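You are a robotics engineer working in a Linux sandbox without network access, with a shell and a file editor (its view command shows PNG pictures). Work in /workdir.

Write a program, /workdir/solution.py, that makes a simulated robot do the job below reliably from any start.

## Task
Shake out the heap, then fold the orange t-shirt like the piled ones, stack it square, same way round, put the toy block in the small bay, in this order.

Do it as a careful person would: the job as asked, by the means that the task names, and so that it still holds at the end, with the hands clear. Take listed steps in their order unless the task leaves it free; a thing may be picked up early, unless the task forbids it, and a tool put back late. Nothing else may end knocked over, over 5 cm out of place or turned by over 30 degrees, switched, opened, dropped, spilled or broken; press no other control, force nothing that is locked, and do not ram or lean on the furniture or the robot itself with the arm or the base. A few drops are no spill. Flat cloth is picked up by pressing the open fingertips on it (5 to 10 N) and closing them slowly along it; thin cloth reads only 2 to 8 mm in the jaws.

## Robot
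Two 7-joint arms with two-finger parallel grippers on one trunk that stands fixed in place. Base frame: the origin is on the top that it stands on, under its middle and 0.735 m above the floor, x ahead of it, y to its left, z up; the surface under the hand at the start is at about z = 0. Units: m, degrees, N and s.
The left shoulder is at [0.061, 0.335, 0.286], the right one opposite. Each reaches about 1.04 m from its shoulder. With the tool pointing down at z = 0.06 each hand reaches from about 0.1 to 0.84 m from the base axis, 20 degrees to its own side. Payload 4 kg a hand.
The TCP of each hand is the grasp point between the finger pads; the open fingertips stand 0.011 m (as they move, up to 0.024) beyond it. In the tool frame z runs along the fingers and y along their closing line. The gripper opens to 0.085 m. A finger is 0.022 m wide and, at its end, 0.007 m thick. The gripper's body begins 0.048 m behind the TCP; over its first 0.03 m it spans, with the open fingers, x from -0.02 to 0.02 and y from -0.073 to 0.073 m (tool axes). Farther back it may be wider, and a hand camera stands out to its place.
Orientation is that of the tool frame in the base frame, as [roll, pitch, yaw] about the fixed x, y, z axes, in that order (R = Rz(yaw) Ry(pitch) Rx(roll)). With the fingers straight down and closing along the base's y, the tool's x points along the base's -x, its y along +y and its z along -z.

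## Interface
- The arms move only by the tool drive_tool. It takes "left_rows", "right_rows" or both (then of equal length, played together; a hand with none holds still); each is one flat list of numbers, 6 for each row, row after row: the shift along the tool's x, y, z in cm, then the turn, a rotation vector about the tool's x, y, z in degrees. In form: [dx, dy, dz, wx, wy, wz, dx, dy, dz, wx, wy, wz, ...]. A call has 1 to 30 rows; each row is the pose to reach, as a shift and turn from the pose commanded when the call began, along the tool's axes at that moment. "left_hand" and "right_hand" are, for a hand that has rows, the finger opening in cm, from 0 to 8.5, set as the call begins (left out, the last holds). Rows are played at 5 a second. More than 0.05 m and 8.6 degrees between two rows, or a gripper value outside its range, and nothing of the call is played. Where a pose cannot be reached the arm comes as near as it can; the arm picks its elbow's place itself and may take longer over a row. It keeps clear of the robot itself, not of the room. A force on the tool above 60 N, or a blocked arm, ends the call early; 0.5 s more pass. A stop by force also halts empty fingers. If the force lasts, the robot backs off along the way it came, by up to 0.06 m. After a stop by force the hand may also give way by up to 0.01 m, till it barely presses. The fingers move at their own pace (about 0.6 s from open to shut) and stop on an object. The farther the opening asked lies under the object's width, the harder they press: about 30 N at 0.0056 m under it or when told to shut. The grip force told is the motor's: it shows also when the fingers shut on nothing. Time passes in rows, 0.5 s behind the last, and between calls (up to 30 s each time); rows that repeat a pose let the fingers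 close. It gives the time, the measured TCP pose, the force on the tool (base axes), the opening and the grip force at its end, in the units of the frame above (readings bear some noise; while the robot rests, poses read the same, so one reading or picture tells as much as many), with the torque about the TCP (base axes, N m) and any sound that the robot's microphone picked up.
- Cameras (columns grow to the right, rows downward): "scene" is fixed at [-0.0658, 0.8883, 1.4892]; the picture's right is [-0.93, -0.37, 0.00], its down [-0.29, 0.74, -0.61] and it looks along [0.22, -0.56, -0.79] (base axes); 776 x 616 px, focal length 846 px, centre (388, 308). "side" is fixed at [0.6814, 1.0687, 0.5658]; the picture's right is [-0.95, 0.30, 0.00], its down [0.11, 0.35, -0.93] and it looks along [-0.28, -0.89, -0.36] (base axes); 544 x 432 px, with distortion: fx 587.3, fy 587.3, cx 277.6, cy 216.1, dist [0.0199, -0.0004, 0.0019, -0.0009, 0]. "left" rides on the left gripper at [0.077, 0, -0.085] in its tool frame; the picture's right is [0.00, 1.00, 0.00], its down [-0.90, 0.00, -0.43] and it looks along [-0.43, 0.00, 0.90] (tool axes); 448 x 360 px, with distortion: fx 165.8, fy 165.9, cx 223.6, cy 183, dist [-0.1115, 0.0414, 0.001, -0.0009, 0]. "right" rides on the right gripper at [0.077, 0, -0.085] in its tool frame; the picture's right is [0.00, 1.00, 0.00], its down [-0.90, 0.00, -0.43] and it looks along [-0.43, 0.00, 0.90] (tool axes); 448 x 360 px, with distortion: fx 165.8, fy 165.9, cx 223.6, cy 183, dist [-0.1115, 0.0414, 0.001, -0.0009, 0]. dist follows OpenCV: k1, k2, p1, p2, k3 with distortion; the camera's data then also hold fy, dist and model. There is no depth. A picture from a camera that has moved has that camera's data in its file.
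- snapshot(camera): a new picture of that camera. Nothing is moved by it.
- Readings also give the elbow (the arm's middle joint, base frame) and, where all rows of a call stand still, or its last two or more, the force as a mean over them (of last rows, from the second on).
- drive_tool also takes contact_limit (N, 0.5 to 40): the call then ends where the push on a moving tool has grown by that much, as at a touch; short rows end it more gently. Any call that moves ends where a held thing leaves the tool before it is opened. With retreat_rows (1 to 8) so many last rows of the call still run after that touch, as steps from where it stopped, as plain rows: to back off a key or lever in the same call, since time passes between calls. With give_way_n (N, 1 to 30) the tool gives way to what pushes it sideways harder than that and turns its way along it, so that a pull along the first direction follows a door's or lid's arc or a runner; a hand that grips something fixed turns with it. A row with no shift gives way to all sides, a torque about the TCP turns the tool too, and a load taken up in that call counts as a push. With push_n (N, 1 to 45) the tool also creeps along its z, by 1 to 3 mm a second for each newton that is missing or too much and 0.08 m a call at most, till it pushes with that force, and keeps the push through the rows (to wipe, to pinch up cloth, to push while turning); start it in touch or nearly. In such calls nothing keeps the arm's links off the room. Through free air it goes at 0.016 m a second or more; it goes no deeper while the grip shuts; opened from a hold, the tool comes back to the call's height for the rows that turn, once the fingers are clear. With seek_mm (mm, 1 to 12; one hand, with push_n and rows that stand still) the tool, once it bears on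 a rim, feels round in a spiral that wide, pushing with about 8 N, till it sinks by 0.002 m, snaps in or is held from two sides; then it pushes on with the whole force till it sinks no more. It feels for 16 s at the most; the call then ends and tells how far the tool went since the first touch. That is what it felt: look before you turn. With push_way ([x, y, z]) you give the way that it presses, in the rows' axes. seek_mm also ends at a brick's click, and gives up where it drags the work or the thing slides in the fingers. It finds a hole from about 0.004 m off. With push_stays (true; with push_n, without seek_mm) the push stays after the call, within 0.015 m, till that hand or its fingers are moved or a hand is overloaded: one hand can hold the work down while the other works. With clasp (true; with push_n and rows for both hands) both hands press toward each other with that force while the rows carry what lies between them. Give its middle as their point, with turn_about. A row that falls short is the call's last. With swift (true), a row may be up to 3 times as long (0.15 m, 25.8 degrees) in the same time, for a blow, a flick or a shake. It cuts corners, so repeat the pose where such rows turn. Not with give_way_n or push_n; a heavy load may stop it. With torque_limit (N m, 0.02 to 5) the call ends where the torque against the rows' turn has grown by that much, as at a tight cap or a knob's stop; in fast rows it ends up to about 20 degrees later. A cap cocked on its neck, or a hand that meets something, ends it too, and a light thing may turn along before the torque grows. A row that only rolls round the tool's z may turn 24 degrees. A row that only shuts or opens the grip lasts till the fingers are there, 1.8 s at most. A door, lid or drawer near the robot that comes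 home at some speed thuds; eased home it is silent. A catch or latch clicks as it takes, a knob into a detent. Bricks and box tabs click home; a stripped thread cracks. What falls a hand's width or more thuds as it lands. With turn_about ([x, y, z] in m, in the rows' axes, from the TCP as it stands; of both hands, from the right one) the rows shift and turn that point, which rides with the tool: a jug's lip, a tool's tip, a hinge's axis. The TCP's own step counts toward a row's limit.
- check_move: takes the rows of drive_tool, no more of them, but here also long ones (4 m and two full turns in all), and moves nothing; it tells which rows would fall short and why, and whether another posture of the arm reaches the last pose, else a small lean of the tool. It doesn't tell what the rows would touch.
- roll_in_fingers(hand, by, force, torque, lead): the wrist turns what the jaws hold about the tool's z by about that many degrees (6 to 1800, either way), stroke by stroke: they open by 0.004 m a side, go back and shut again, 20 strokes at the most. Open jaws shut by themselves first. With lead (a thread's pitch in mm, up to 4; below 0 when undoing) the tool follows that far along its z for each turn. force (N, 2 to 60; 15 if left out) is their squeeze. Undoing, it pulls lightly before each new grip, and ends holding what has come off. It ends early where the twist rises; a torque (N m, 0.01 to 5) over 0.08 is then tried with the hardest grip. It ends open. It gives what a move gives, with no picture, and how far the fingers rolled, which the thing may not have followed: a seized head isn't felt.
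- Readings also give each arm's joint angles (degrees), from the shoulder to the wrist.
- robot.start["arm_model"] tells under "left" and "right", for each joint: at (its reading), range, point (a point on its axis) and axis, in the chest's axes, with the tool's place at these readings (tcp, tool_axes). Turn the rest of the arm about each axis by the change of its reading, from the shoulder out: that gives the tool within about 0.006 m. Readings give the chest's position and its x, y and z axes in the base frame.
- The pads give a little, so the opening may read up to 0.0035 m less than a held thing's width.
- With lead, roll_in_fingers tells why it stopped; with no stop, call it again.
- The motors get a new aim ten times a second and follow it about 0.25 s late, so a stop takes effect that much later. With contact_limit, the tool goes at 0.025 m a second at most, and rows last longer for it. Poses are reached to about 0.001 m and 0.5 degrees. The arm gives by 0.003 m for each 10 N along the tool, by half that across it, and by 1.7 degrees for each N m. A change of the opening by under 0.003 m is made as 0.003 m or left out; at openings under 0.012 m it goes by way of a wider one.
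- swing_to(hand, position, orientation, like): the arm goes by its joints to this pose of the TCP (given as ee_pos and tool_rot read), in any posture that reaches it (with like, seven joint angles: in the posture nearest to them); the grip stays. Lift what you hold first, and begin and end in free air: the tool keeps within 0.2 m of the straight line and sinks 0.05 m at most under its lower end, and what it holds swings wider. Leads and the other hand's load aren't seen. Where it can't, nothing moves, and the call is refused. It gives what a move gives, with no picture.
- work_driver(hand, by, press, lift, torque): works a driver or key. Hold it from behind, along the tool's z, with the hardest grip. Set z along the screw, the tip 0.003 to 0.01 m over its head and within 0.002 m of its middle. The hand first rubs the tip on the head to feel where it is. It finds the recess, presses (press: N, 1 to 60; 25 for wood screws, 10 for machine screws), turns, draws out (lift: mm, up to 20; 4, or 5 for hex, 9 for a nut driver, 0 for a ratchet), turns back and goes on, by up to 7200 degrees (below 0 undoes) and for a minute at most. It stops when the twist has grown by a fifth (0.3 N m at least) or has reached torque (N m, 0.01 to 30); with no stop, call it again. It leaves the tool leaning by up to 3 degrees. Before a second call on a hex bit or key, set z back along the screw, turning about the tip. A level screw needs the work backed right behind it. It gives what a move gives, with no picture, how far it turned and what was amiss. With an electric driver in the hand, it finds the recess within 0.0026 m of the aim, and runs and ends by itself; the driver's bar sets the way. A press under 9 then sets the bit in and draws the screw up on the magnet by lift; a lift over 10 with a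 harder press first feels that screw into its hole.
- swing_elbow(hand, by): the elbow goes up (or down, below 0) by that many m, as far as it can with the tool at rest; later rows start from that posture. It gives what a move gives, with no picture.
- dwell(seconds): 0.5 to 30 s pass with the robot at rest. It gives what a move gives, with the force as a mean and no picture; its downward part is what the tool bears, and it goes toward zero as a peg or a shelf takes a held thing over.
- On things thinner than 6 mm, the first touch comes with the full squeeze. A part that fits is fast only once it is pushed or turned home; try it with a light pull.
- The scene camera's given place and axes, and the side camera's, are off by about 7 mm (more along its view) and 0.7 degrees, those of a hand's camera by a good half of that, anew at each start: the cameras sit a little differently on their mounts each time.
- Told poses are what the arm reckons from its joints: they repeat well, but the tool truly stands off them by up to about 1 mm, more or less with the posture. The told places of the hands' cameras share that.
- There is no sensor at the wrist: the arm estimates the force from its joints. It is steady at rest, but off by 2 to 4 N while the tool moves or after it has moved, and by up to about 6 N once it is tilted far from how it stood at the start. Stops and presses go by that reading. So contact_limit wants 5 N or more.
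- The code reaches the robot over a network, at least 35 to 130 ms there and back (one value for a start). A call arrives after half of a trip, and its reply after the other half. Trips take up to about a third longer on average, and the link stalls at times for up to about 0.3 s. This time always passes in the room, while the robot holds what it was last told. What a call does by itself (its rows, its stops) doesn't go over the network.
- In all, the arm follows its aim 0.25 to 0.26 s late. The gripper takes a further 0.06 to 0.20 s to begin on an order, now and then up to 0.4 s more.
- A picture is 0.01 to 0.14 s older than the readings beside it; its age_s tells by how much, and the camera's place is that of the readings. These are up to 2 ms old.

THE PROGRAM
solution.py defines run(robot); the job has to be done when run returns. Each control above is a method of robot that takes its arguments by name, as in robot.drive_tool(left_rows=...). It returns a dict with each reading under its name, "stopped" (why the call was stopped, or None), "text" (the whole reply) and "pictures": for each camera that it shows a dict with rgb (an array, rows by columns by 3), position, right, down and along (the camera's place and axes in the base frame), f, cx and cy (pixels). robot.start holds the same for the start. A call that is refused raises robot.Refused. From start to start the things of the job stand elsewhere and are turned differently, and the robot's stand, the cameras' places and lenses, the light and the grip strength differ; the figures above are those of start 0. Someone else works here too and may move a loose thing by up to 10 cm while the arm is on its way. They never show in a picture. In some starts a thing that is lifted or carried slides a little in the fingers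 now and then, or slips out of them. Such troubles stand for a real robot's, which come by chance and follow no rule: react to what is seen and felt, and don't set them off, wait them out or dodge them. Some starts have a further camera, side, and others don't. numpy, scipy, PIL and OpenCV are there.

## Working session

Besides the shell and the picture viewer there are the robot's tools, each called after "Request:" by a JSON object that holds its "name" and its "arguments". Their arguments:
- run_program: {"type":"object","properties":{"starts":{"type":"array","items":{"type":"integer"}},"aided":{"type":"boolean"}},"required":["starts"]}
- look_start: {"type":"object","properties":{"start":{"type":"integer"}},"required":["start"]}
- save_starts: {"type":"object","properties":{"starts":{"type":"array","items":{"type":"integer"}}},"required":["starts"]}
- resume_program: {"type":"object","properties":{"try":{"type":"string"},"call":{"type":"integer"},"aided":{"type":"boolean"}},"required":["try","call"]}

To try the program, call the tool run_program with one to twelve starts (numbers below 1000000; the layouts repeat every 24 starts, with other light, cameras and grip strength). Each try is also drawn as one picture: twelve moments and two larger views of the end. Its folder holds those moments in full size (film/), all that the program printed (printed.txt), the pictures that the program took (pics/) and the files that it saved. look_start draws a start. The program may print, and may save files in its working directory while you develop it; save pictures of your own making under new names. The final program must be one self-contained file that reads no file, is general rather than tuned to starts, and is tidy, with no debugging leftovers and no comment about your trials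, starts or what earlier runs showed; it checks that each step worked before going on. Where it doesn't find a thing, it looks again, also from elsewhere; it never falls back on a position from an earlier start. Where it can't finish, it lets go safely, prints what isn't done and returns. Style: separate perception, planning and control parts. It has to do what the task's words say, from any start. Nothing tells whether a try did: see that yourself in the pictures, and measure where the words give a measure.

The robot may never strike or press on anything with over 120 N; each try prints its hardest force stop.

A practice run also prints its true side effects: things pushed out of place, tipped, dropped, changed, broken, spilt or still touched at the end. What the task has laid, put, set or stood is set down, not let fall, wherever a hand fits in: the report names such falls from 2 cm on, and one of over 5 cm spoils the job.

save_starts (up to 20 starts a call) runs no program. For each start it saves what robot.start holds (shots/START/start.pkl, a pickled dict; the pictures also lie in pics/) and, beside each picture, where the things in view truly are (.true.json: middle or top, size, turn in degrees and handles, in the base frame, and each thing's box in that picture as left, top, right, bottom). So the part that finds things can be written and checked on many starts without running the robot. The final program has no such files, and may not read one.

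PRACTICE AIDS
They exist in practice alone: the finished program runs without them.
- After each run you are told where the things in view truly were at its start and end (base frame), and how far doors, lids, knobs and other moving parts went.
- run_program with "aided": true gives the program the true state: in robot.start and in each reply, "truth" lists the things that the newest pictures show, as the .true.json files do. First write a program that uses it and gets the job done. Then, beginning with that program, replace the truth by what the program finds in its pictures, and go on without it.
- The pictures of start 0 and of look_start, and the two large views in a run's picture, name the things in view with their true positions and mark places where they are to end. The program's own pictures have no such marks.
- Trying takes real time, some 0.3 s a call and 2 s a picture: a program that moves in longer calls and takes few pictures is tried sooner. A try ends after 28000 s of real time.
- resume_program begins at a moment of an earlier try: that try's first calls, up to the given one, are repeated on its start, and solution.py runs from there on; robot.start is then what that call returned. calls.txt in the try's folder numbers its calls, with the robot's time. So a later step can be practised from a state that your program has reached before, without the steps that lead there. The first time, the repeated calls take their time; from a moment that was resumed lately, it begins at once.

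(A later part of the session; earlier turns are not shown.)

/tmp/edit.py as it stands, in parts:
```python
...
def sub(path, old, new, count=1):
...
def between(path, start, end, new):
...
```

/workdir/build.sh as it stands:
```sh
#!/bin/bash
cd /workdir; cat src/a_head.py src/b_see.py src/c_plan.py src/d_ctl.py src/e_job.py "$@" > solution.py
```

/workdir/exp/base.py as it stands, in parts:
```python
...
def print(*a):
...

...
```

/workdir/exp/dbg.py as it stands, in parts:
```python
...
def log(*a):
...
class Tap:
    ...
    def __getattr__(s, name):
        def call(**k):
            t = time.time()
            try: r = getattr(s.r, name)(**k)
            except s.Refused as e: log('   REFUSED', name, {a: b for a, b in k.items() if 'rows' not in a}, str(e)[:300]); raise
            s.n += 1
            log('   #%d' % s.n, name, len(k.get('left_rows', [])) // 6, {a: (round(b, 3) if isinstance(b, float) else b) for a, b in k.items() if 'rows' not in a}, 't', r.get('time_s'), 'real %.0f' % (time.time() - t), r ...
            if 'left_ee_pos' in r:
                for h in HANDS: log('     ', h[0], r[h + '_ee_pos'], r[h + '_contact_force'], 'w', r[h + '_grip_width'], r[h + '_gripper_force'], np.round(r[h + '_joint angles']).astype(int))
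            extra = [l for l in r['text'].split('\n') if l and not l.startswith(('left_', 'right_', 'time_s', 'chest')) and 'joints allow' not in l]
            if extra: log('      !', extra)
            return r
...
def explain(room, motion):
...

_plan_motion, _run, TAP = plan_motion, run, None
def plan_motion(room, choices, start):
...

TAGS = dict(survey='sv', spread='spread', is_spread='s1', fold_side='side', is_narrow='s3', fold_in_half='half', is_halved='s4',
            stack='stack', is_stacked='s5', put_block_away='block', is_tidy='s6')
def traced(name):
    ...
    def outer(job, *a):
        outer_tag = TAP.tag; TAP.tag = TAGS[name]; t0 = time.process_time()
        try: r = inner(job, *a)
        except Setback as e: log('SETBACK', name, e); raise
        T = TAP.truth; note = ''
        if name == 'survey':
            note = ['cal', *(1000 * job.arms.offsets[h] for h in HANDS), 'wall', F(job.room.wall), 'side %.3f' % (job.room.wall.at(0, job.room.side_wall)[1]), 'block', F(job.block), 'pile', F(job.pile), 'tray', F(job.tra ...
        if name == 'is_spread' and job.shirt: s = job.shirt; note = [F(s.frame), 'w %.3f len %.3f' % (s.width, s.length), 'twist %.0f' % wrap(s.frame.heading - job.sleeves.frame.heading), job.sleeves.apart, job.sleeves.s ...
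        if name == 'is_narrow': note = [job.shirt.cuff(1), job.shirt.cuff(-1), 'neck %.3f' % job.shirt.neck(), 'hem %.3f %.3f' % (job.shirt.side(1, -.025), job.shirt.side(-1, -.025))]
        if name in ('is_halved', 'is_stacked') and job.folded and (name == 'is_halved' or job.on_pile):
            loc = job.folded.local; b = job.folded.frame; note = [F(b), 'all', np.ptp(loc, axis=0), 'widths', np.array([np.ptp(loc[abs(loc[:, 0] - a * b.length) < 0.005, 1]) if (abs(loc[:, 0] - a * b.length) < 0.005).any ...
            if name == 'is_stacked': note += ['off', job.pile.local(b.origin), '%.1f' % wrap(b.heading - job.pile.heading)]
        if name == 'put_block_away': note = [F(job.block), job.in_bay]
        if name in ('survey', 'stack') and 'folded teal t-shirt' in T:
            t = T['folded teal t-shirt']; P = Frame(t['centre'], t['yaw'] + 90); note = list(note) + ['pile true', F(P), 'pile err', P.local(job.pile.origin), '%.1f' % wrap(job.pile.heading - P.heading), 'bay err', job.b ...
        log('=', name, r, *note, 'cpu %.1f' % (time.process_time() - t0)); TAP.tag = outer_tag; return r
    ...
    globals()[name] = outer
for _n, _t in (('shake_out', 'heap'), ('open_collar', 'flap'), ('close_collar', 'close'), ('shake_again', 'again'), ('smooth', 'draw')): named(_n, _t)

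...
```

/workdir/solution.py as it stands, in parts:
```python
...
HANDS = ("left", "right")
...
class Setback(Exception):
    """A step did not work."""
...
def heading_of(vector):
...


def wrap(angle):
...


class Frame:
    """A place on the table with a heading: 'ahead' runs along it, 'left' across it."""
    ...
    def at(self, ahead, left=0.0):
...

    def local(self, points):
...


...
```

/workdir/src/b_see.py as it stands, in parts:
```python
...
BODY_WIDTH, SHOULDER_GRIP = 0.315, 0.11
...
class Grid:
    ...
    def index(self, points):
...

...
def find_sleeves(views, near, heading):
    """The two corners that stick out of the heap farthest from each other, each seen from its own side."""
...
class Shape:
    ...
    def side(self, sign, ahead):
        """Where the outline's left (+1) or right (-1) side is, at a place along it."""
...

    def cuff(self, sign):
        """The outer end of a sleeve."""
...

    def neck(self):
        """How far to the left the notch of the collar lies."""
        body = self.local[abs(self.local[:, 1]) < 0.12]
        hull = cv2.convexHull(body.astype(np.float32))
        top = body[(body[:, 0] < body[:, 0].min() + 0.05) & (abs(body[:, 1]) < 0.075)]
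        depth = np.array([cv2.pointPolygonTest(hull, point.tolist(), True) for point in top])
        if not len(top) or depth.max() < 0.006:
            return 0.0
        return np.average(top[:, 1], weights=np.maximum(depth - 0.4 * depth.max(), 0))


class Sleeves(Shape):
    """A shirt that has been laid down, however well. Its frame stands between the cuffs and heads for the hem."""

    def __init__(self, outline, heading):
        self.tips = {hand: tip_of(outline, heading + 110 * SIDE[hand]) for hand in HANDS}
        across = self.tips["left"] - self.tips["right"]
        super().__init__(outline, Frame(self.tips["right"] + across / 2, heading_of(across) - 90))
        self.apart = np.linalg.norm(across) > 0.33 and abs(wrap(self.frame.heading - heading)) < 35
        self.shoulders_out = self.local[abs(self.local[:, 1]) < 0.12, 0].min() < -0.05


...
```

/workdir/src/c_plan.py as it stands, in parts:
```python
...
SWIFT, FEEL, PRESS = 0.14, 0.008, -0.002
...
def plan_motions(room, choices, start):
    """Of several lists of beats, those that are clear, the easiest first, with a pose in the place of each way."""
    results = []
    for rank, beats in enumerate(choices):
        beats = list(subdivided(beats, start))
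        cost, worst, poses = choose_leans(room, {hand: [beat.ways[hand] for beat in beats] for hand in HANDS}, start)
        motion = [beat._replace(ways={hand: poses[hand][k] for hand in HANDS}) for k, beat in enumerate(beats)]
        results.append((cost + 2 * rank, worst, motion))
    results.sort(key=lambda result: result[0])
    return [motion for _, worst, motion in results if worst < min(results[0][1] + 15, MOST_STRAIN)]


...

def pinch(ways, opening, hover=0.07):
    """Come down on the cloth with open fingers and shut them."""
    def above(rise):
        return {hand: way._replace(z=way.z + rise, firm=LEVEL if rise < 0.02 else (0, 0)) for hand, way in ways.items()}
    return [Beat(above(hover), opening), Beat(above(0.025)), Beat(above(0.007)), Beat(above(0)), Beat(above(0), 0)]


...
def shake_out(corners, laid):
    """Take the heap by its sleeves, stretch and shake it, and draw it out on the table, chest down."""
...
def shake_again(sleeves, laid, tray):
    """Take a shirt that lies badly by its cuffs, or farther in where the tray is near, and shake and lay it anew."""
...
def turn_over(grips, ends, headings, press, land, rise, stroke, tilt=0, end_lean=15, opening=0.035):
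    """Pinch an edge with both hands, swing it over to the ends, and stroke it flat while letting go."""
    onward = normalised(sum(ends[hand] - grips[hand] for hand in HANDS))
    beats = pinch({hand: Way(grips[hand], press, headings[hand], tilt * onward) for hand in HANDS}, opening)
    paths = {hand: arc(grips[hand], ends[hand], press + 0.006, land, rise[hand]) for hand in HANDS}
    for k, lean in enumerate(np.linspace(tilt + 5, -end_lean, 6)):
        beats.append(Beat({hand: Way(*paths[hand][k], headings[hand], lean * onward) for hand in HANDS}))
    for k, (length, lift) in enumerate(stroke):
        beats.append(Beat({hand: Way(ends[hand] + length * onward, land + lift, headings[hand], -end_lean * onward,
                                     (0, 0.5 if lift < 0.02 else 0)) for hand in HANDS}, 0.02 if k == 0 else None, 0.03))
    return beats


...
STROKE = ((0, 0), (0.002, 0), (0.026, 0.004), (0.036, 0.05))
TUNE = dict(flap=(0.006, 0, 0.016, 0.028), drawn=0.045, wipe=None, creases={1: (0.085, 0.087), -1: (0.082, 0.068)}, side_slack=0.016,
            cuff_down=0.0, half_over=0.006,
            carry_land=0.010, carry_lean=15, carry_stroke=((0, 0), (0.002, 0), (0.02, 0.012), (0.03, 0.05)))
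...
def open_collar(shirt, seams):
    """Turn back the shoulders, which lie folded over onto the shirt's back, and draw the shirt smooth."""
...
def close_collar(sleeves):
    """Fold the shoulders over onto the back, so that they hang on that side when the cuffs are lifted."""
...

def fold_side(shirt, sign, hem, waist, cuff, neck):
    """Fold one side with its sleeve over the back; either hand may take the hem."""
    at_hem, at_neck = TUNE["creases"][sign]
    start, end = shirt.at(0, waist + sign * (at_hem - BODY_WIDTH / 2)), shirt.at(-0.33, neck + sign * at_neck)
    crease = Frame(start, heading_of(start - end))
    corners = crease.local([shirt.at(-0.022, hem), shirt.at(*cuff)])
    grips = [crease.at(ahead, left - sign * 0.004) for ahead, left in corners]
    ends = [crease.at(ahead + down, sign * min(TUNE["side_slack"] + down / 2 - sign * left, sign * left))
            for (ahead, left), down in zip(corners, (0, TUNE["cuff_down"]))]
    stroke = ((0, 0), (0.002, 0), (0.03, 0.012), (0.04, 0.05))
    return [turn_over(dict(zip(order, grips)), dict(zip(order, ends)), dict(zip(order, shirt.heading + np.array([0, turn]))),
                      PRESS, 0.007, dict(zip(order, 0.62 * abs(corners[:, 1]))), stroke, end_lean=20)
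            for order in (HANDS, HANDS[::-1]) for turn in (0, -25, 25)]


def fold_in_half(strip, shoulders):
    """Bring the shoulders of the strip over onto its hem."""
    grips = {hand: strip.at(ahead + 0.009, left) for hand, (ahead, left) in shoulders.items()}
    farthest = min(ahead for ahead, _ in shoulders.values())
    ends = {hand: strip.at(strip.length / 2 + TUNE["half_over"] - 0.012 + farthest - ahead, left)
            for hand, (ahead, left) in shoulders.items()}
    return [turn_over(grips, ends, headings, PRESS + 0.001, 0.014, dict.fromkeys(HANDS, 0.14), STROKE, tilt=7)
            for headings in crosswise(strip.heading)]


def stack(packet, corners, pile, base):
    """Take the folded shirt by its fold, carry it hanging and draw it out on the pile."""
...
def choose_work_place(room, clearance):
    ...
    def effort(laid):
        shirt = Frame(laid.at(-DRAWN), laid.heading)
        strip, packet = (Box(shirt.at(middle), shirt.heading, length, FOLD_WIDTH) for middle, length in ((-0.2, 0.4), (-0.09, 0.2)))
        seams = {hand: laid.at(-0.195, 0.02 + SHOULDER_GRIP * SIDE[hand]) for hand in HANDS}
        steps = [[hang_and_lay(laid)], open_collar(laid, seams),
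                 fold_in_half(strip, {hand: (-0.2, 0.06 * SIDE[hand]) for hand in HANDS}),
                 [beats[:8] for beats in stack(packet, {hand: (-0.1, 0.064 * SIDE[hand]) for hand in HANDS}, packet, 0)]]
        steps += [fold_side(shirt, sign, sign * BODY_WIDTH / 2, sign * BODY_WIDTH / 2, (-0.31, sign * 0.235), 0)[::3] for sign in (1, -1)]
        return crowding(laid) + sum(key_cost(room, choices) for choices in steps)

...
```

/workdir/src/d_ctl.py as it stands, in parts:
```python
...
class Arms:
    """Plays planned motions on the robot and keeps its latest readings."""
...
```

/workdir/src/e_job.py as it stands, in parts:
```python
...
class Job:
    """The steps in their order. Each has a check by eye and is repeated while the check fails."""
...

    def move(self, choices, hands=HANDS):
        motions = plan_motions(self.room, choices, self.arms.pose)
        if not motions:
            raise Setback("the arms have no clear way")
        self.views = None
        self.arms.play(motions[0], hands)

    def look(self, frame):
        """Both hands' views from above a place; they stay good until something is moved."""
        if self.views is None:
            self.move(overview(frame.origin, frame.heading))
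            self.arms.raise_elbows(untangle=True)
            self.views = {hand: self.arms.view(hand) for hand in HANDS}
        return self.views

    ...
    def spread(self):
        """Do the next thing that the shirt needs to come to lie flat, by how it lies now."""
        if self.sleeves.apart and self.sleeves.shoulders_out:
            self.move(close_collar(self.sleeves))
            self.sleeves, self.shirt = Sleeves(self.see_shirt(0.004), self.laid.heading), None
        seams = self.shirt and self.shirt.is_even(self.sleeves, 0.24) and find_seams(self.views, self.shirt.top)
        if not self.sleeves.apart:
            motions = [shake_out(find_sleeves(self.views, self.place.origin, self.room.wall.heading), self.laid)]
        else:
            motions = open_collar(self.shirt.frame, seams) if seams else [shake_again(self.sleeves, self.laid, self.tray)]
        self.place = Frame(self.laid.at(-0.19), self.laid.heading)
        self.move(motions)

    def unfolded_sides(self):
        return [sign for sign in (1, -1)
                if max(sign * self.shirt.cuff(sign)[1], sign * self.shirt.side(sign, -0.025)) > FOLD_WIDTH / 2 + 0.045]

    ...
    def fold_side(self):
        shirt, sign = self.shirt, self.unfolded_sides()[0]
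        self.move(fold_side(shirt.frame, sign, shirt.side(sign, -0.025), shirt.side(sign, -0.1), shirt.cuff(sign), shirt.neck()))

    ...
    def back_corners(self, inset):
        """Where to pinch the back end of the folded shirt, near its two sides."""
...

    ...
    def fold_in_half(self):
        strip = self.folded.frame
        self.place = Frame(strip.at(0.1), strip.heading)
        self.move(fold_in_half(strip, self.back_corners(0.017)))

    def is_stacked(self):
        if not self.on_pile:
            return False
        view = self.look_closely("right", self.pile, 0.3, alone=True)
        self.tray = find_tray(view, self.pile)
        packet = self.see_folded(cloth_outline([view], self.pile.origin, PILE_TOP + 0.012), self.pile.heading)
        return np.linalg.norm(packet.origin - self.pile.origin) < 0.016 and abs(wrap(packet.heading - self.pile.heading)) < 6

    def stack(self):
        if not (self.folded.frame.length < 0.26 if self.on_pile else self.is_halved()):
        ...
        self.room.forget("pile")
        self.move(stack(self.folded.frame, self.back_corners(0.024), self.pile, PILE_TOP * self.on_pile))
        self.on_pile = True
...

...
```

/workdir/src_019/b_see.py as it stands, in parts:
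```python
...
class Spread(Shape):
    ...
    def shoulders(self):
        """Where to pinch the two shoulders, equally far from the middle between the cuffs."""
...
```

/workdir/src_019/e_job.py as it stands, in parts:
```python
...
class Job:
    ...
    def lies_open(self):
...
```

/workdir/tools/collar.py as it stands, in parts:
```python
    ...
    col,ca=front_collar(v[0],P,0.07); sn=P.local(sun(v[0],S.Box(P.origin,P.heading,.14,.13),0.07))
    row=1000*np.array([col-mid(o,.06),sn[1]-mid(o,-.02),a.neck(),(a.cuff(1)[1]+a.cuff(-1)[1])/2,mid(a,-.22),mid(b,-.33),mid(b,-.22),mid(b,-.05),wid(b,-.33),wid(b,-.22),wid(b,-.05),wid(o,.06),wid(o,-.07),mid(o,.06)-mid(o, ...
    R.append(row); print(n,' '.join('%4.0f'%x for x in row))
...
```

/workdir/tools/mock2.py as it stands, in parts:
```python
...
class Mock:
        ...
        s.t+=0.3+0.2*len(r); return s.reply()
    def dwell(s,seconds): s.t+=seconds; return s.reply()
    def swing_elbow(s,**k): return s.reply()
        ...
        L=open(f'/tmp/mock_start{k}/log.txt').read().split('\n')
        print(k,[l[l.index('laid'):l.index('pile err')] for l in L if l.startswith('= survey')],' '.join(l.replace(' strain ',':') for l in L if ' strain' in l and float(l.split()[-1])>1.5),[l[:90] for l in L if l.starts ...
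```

```bash
cd /workdir && diff src_017/c_plan.py src/c_plan.py | head -300; diff src_017/e_job.py src/e_job.py | head -200
```

```text
8,10c8,10
< HAND_BALLS = np.array([(0, 0, -0.03, 0.018), (0, 0, -0.105, 0.05), (0, 0, -0.165, 0.045), (0, 0, -0.225, 0.045),
<                        (0, 0, -0.28, 0.047), (0.085, 0, -0.122, 0.028), (0.06, 0, -0.185, 0.04),
<                        (0, 0, -WRIST_TO_TIP, 0.058)])
---
> HAND_BALLS = np.array([(0, 0, -0.01, 0.022), (0, 0, -0.048, 0.028), (0, 0.043, -0.085, 0.022), (0, -0.043, -0.085, 0.022),
>                        (0, 0, -0.105, 0.05), (0, 0, -0.165, 0.045), (0, 0, -0.225, 0.045), (0, 0, -0.28, 0.047),
>                        (0.085, 0, -0.122, 0.028), (0.06, 0, -0.185, 0.04), (0, 0, -WRIST_TO_TIP, 0.058)])
15c15
<                        + [(0.061, y, z, 0.05) for y in (0.335, -0.335) for z in (0.05, 0.13, 0.21, 0.29)])
---
>                        + [(0.061, y, z, 0.065) for y in (0.335, -0.335) for z in (0.03, 0.11, 0.2, 0.29)])
27c27
< LEVEL, RIGID = (0, 40), (200, 200)
---
> LEVEL, RIGID, MOST_STRAIN = (0, 40), (200, 200), 80
94a95,97
>     def forget(self, *names):
>         self.things = {name: balls for name, balls in self.things.items() if name not in names}
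> 
113c116,117
<         hinge = hinge * np.sign((hinge * across).sum(-1))[..., None] + 0.1 * across
---
>         forward = (hinge * across).sum(-1)
>         hinge = hinge * np.sign(forward)[..., None] + 0.1 * across
118,119c122,123
<                   + penalty((roll - 155) / 700) + penalty((abs(poses[..., 3] - bearing) - 155) / 1500)
<                   + penalty((0.05 - overhead) / 15))
---
>                   + penalty((roll - 160) / 2000) + penalty((abs(poses[..., 3] - bearing) - 170) / 2000)
>                   + penalty((0.05 - overhead) / 15) + penalty((15 - bend) / 1000) + penalty(-forward / 17))
126c130
<         strain += penalty((0.015 + RADII - height)[..., 1:].max(-1))
---
>         strain += penalty((0.015 + RADII - height)[..., 2:].max(-1))
192,193c196,197
< def plan_motion(room, choices, start):
<     """Of several lists of beats, the easiest one, with a pose in the place of each way."""
---
> def plan_motions(room, choices, start):
>     """Of several lists of beats, those that are clear, the easiest first, with a pose in the place of each way."""
200c204,205
<     return min(results, key=lambda result: result[0])[1:]
---
>     results.sort(key=lambda result: result[0])
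>     return [motion for _, worst, motion in results if worst < min(results[0][1] + 15, MOST_STRAIN)]
286,287c291,294
< FOLD_WIDTH, DRAWN = 0.165, 0.045
< TUNE = dict(flap=(0.006, 0, 0.018, 0.03), creases={1: (0.085, 0.087), -1: (0.082, 0.068)}, side_slack=0.016, half_over=0.006,
---
> FOLD_WIDTH, DRAWN, SHOULDER_LINE = 0.165, 0.045, 0.384
> STROKE = ((0, 0), (0.002, 0), (0.026, 0.004), (0.036, 0.05))
> TUNE = dict(flap=(0.006, 0, 0.016, 0.028), drawn=0.045, wipe=None, creases={1: (0.085, 0.087), -1: (0.082, 0.068)}, side_slack=0.016,
>             cuff_down=0.0, half_over=0.006,
292,293c299,301
<     """The hands' headings with which their fingers close along a heading."""
<     return [{"left": heading + left, "right": heading + right} for left, right in ((90, -90), (-90, -90), (90, 90))]
---
>     """The hands' headings with which their fingers close along a heading, or nearly so, the best first."""
>     eased = "left" if heading > 0 else "right"
>     return [{hand: heading + SIDE[hand] * (90 - ease * (hand == eased)) for hand in HANDS} for ease in (0, 20, 40)]
300c308
<     ends = {hand: shirt.at(-0.384 + inset - DRAWN, SHOULDER_GRIP * SIDE[hand]) for hand in HANDS}
---
>     ends = {hand: shirt.at(inset - SHOULDER_LINE - TUNE["drawn"], SHOULDER_GRIP * SIDE[hand]) for hand in HANDS}
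302,303c310
<     stroke = ((0, 0), (0.002, 0), (0.026, 0.004), (0.036, 0.05))
<     return [turn_over(grips, ends, headings, press, 0.005, rise, stroke, tilt, 10, opening) for headings in crosswise(shirt.heading)]
---
>     return [turn_over(grips, ends, headings, press, 0.005, rise, STROKE, tilt, 10, opening) for headings in crosswise(shirt.heading)]
311,312c318
<     stroke = ((0, 0), (0.002, 0), (0.026, 0.006), (0.036, 0.05))
<     return [turn_over(grips, ends, headings, PRESS, 0.01, dict.fromkeys(HANDS, 0.06), stroke)
---
>     return [turn_over(grips, ends, headings, PRESS, 0.01, dict.fromkeys(HANDS, 0.06), STROKE)
323c329,330
<     ends = [crease.at(ahead, sign * min(TUNE["side_slack"] - sign * left, sign * left)) for ahead, left in corners]
---
>     ends = [crease.at(ahead + down, sign * min(TUNE["side_slack"] + down / 2 - sign * left, sign * left))
>             for (ahead, left), down in zip(corners, (0, TUNE["cuff_down"]))]
333,335c340,343
<     ends = {hand: strip.at(strip.length / 2 + TUNE["half_over"] - 0.016, left) for hand, (_, left) in shoulders.items()}
<     stroke = ((0, 0), (0.002, 0), (0.025, 0.004), (0.04, 0.05))
<     return [turn_over(grips, ends, headings, PRESS + 0.001, 0.014, dict.fromkeys(HANDS, 0.14), stroke, tilt=7)
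---
>     farthest = min(ahead for ahead, _ in shoulders.values())
>     ends = {hand: strip.at(strip.length / 2 + TUNE["half_over"] - 0.012 + farthest - ahead, left)
>             for hand, (ahead, left) in shoulders.items()}
>     return [turn_over(grips, ends, headings, PRESS + 0.001, 0.014, dict.fromkeys(HANDS, 0.14), STROKE, tilt=7)
421c429
<         (-0.355, 0.255), (-0.42, 0.16), (-0.465, 0.115), (-0.475, 0.06), (-0.46, 0))] + [(-0.3, 0.3), (-0.265, -0.26)])
---
>         (-0.355, 0.255), (-0.42, 0.16), (-0.465, 0.115), (-0.475, 0.06), (-0.46, 0))] + [(-0.22, 0.27), (-0.26, 0.28), (-0.3, 0.3), (-0.265, -0.26)])
430,432c438,440
<         strip = Box(shirt.at(-0.2), shirt.heading, 0.4, FOLD_WIDTH)
<         packet = Box(shirt.at(-0.09), shirt.heading, 0.2, FOLD_WIDTH)
<         steps = [[hang_and_lay(laid)], open_collar(laid, {hand: laid.at(-0.195, 0.02 + SHOULDER_GRIP * SIDE[hand]) for hand in HANDS}),
---
>         strip, packet = (Box(shirt.at(middle), shirt.heading, length, FOLD_WIDTH) for middle, length in ((-0.2, 0.4), (-0.09, 0.2)))
>         seams = {hand: laid.at(-0.195, 0.02 + SHOULDER_GRIP * SIDE[hand]) for hand in HANDS}
>         steps = [[hang_and_lay(laid)], open_collar(laid, seams),
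39,40c39,40
<         strain, motion = plan_motion(self.room, choices, self.arms.pose)
<         if strain > 80:
---
>         motions = plan_motions(self.room, choices, self.arms.pose)
>         if not motions:
43c43
<         self.arms.play(motion, hands)
---
>         self.arms.play(motions[0], hands)
110a111
>         self.room.note("tray", self.tray, TRAY_RIM)
120c121
<         if not (self.shirt and self.sleeves.apart and self.shirt.is_even(self.sleeves, 0.375)):
---
>         if not (self.shirt and self.sleeves.apart and self.shirt.is_even(self.sleeves, 0.37)):
175a177,178
>         if not (self.folded.frame.length < 0.26 if self.on_pile else self.is_halved()):
>             raise Setback("the folded shirt has come undone")
177,178d179
<             if not self.is_halved():
<                 raise Setback("the folded shirt has come undone")
180c181
<         self.room.things.pop("pile", None)
---
>         self.room.forget("pile")
199c200
<         self.room.things.pop("block", None)
---
>         self.room.forget("block", "tray")
```

View /workdir/out/f17.png

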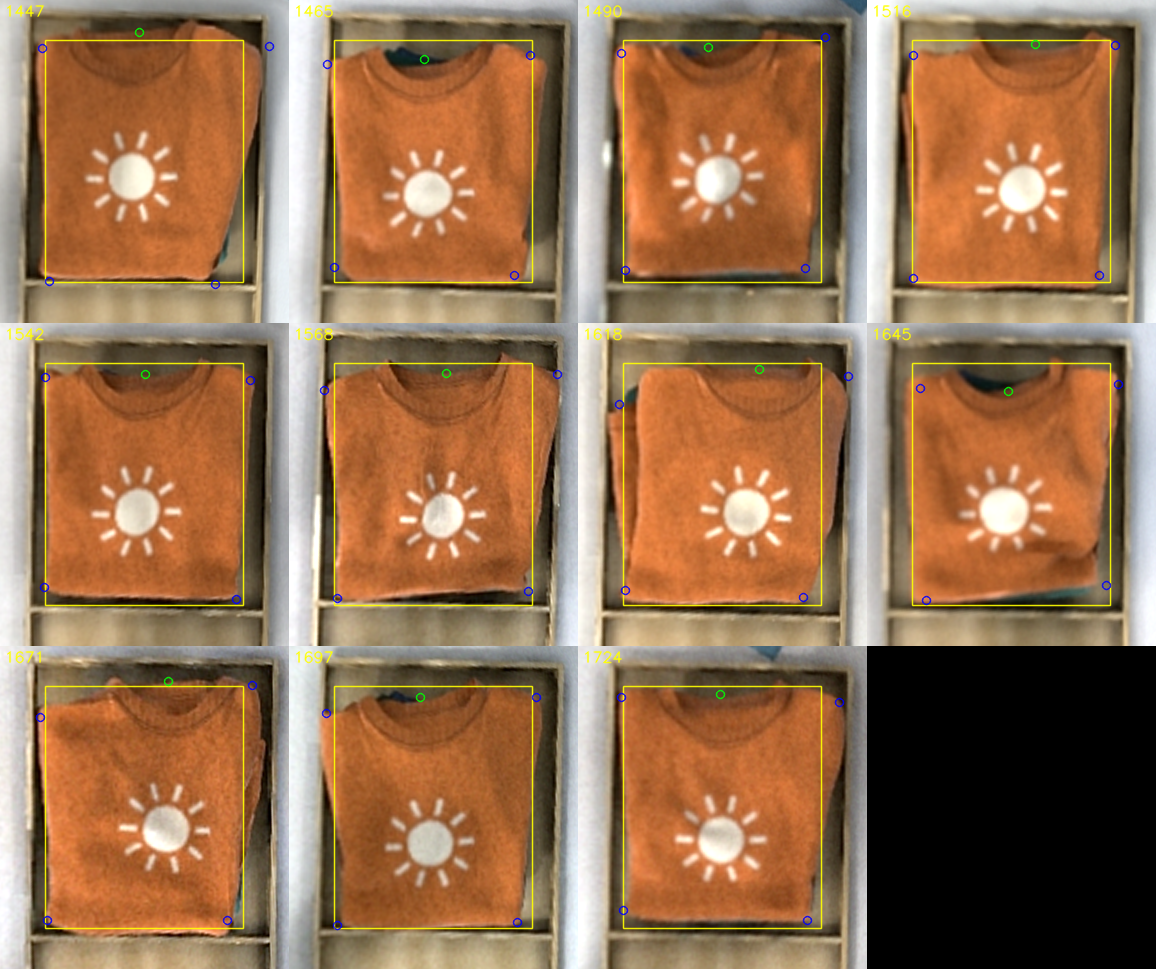

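View /workdir/out/f19.png

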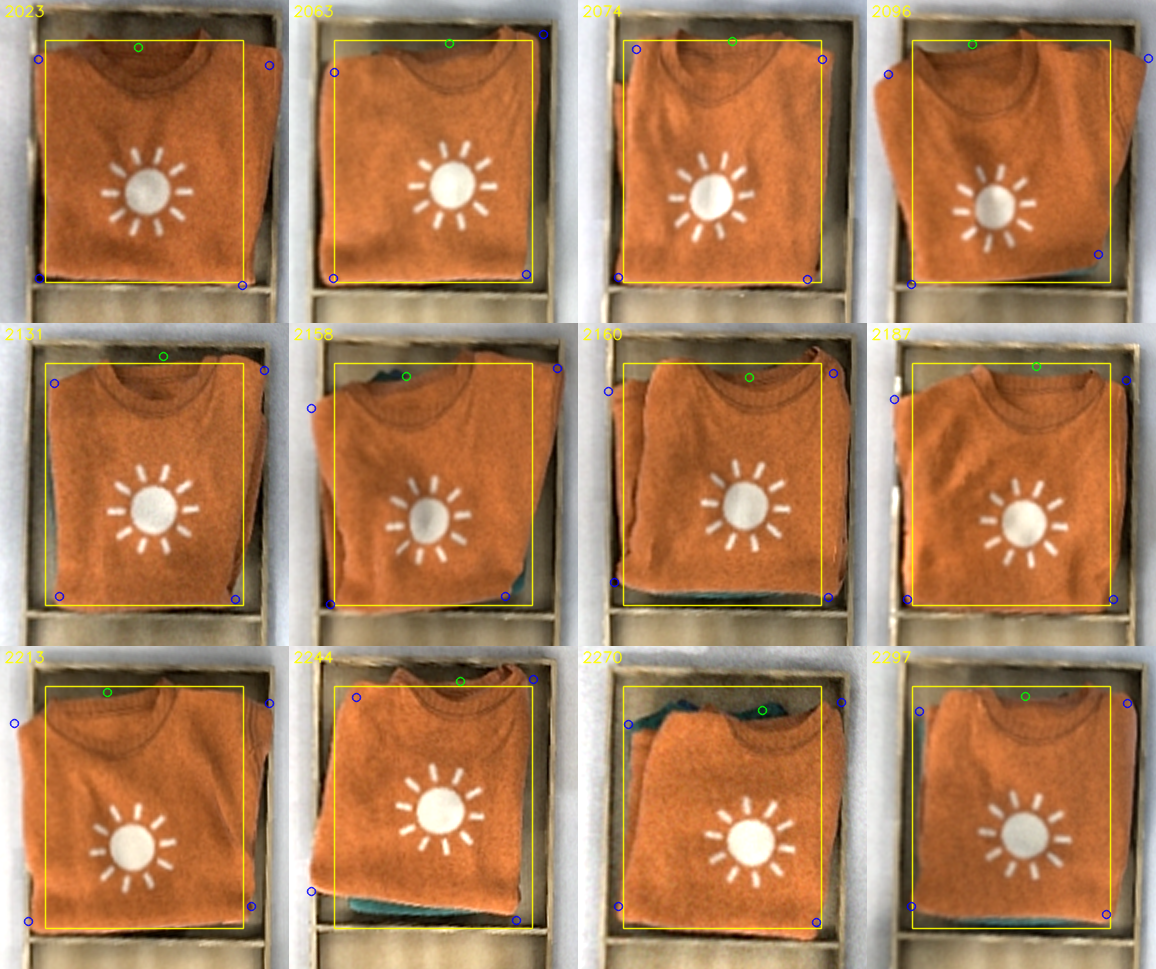

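```bash
cd /workdir && cat /tmp/edit.py && cat > /tmp/e1.py <<'EOF'
exec(open('/tmp/edit.py').read())
B,C,D,E='src/b_see.py','src/c_plan.py','src/d_ctl.py','src/e_job.py'
s=open(B).read(); a=s.index('\n    def neck(self):'); b=s.index('\n\nclass Sleeves'); open(B,'w').write(s[:a]+s[b:])
sub(C,'def plan_motions(room, choices, start):\n    """Of several lists of beats, those that are clear, the easiest first, with a pose in the place of each way."""',
 'def plan_motions(room, choices, start, reluctance):\n    """Of several lists of beats, those that are clear, the best first, with a pose in the place of each way.\n\n    Each choice costs this reluctance more than the one before it.\n    """')
sub(C,'cost + 2 * rank','cost + reluctance * rank')
sub(C,'press + 0.006, land, rise[hand])','press + 0.006, land[hand], rise[hand])')
sub(C,'ends[hand] + length * onward, land + lift,','ends[hand] + length * onward, land[hand] + lift,')
sub(C,'''TUNE = dict(flap=(0.006, 0, 0.016, 0.028), drawn=0.045, wipe=None, creases={1: (0.085, 0.087), -1: (0.082, 0.068)}, side_slack=0.016,
            cuff_down=0.0, half_over=0.006,''','''TUNE = dict(flap=(0.006, 0, 0.016, 0.028), drawn=0.045, creases={1: (0.088, 0.076), -1: (0.086, 0.066)}, side_slack=0.016,
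            cuff_land=0.007, half_over=0.006, half_reluctance=50,''')
sub(C,'press, 0.005, rise, STROKE, tilt, 10, opening)','press, alike(0.005), rise, STROKE, tilt, 10, opening)')
sub(C,'PRESS, 0.01, dict.fromkeys(HANDS, 0.06), STROKE)','PRESS, alike(0.01), alike(0.06), STROKE)')
sub(C,'PRESS + 0.001, 0.014, dict.fromkeys(HANDS, 0.14), STROKE','PRESS + 0.001, alike(0.014), alike(0.14), STROKE')
sub(C,'def pinch(ways','def alike(value):\n    return dict.fromkeys(HANDS, value)\n\n\ndef pinch(ways')
between(C,'def fold_side(shirt','def fold_in_half','''def fold_side(shirt, sign, hem, waist, cuff):
    """Fold one side with its sleeve over the back; either hand may take the hem."""
    start, end = (shirt.at(ahead, waist + sign * (kept - BODY_WIDTH / 2)) for ahead, kept in zip((0, -0.33), TUNE["creases"][sign]))
    crease = Frame(start, heading_of(start - end))
    corners = crease.local([shirt.at(-0.022, hem), shirt.at(*cuff)])
    grips = [crease.at(ahead, left - sign * 0.004) for ahead, left in corners]
    ends = [crease.at(ahead, sign * min(TUNE["side_slack"] - sign * left, sign * left)) for ahead, left in corners]
    lands, rises, stroke = (0.007, TUNE["cuff_land"]), 0.62 * abs(corners[:, 1]), ((0, 0), (0.002, 0), (0.03, 0.012), (0.04, 0.05))

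    def beats(order, turn):
        def by_hand(pair):
            return dict(zip(order, pair))
        return turn_over(by_hand(grips), by_hand(ends), by_hand((shirt.heading, shirt.heading + turn)),
                         PRESS, by_hand(lands), by_hand(rises), stroke, end_lean=20)
    return [beats(order, turn) for order in (HANDS, HANDS[::-1]) for turn in (0, -25, 25)]


''')
sub(C,'(-0.31, sign * 0.235), 0)[::3]','(-0.31, sign * 0.235))[::3]')
between(E,'    def move(self, choices','    def look(self','''    def plan(self, choices, reluctance=2):
        motions = plan_motions(self.room, choices, self.arms.pose, reluctance)
        if not motions:
            raise Setback("the arms have no clear way")
        self.views = None
        return motions

    def move(self, choices, hands=HANDS):
        self.arms.play(self.plan(choices)[0], hands)

    def fold(self, choices, reluctance=50):
        """Play the first choice that the arms get through in one flow, without stops to raise the elbows."""
        motions = self.plan(choices, reluctance)
        smooth = next(filter(self.arms.can_follow, motions), None)
        self.arms.play(smooth or motions[0], elbows_up=smooth is None)

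''')
sub(E,'self.move(close_collar(self.sleeves))','self.fold(close_collar(self.sleeves))')
between(E,'        if not self.sleeves.apart:\n            motions','    def unfolded_sides','''        near, self.place = self.place.origin, Frame(self.laid.at(-0.19), self.laid.heading)
        if not self.sleeves.apart:
            self.move([shake_out(find_sleeves(self.views, near, self.room.wall.heading), self.laid)])
        elif seams:
            self.fold(open_collar(self.shirt.frame, seams))
        else:
            self.move([shake_again(self.sleeves, self.laid, self.tray)])

''')
sub(E,'self.move(fold_side(shirt.frame, sign, shirt.side(sign, -0.025), shirt.side(sign, -0.1), shirt.cuff(sign), shirt.neck()))','self.fold(fold_side(shirt.frame, sign, shirt.side(sign, -0.025), shirt.side(sign, -0.1), shirt.cuff(sign)), 2)')
sub(E,'self.move(fold_in_half(strip, self.back_corners(0.017)))','self.fold(fold_in_half(strip, self.back_corners(0.017)), TUNE["half_reluctance"])')
sub(E,'self.move(stack(','self.fold(stack(')
sub(E,'< 0.016 and abs(wrap(packet.heading - self.pile.heading)) < 6','< 0.022 and abs(wrap(packet.heading - self.pile.heading)) < 10')

G='exp/dbg.py'
between(G,'_plan_motion, _run, TAP','TAGS = dict','''_plan_motions, _run, TAP = plan_motions, run, None
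def plan_motions(room, choices, start, reluctance):
    motions = _plan_motions(room, choices, start, reluctance); log(TAP.tag, 'strain 0', 'choices', len(choices), 'clear', len(motions)); return motions
_play = Arms.play
def play(arms, motion, hands=HANDS, elbows_up=True):
    if JOB and JOB[0].room: explain(JOB[0].room, motion)
    for h in HANDS: log('    ', h[0], ' '.join('%d:%d,%d' % (b.ways[h][3], *np.rint(b.ways[h][4:])) + ('*' if b.grip == 0 else '') for b in motion))
    log('     elbows_up', elbows_up); return _play(arms, motion, hands, elbows_up)
Arms.play = play
JOB = []; _init = Job.__init__
def init(job, robot): _init(job, robot); JOB[:] = [job]
Job.__init__ = init

''')
sub(G," + (['sh', np.ravel(list(s.shoulders().values())), 'neck %.3f' % s.neck()] if job.lies_open() else [])","")
sub(G," 'neck %.3f' % job.shirt.neck(),","")
sub(G,", ('smooth', 'draw')","")
sub(G,"            extra = [l for l","            if name == 'check_move': log('      check', r['text'][:200].replace('\\n', ' ')); return r\n            extra = [l for l")
sub('tools/mock2.py',"    def dwell(s","    def check_move(s,**k): return dict(text='every row is in reach')\n    def dwell(s")
sub('tools/mock2.py',"' '.join(l.replace(' strain ',':') for l in L if ' strain' in l and float(l.split()[-1])>1.5)","' '.join(l.split()[0]+':'+l.split()[-1] for l in L if ' strain' in l and int(l.split()[-1])<int(l.split()[-3]))")
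sub('tools/collar.py',"a.neck(),","0,")
EOF
python /tmp/e1.py && ./build.sh exp/dbg.py exp/vary0.py && python -m pyflakes solution.py; timeout 500 python -m tools.mock2 0 7 8 23
```

```text
import re
def sub(path, old, new, count=1):
    s=open(path).read(); assert s.count(old)>=1, (path, old[:60]); assert count!=1 or s.count(old)==1, ('many', old[:60]); open(path,'w').write(s.replace(old,new))
def between(path, start, end, new):
    s=open(path).read(); i=s.index(start); j=s.index(end,i) if end else len(s); open(path,'w').write(s[:i]+new+s[j:])
The shirt is folded and stacked, and the block is in the small bay.
0 ['laid [0.59  0.163] 36.0 pile true [ 0.415 -0.418] 8.0 ']  [] t=153 15s
The shirt is folded and stacked, and the block is in the small bay.
7 ['laid [0.516 0.216] 42.0 pile true [ 0.563 -0.292] 50.0 '] side:4 s5:2 [] t=187 17s
The shirt is folded and stacked, and the block is in the small bay.
8 ['laid [0.61 0.1 ] 0.0 pile true [ 0.357 -0.4  ] 10.0 '] side:5 half:2 [] t=157 15s
The shirt is folded and stacked, and the block is in the small bay.
23 ['laid [0.59  0.443] 36.0 pile true [ 0.342 -0.122] -7.0 '] side:4 side:5 [] t=155 15s
python3.13: No module named pyflakes
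```

```bash
cd /workdir && cat > exp/vary22.py <<'EOF'

def VARY(k):
    TUNE['cuff_land'] = (0.007, 0.013)[k % 2]
EOF
./build.sh exp/dbg.py exp/vary22.py && python -c "
print([2304+24*k+l for k,l in enumerate([7,23,10,8,22,14,16,0,3,5,13,19])], [(2304+24*k)//24%12 for k in range(12)])"
```

```text
[2311, 2351, 2362, 2384, 2422, 2438, 2464, 2472, 2499, 2525, 2557, 2587] [0, 1, 2, 3, 4, 5, 6, 7, 8, 9, 10, 11]
```

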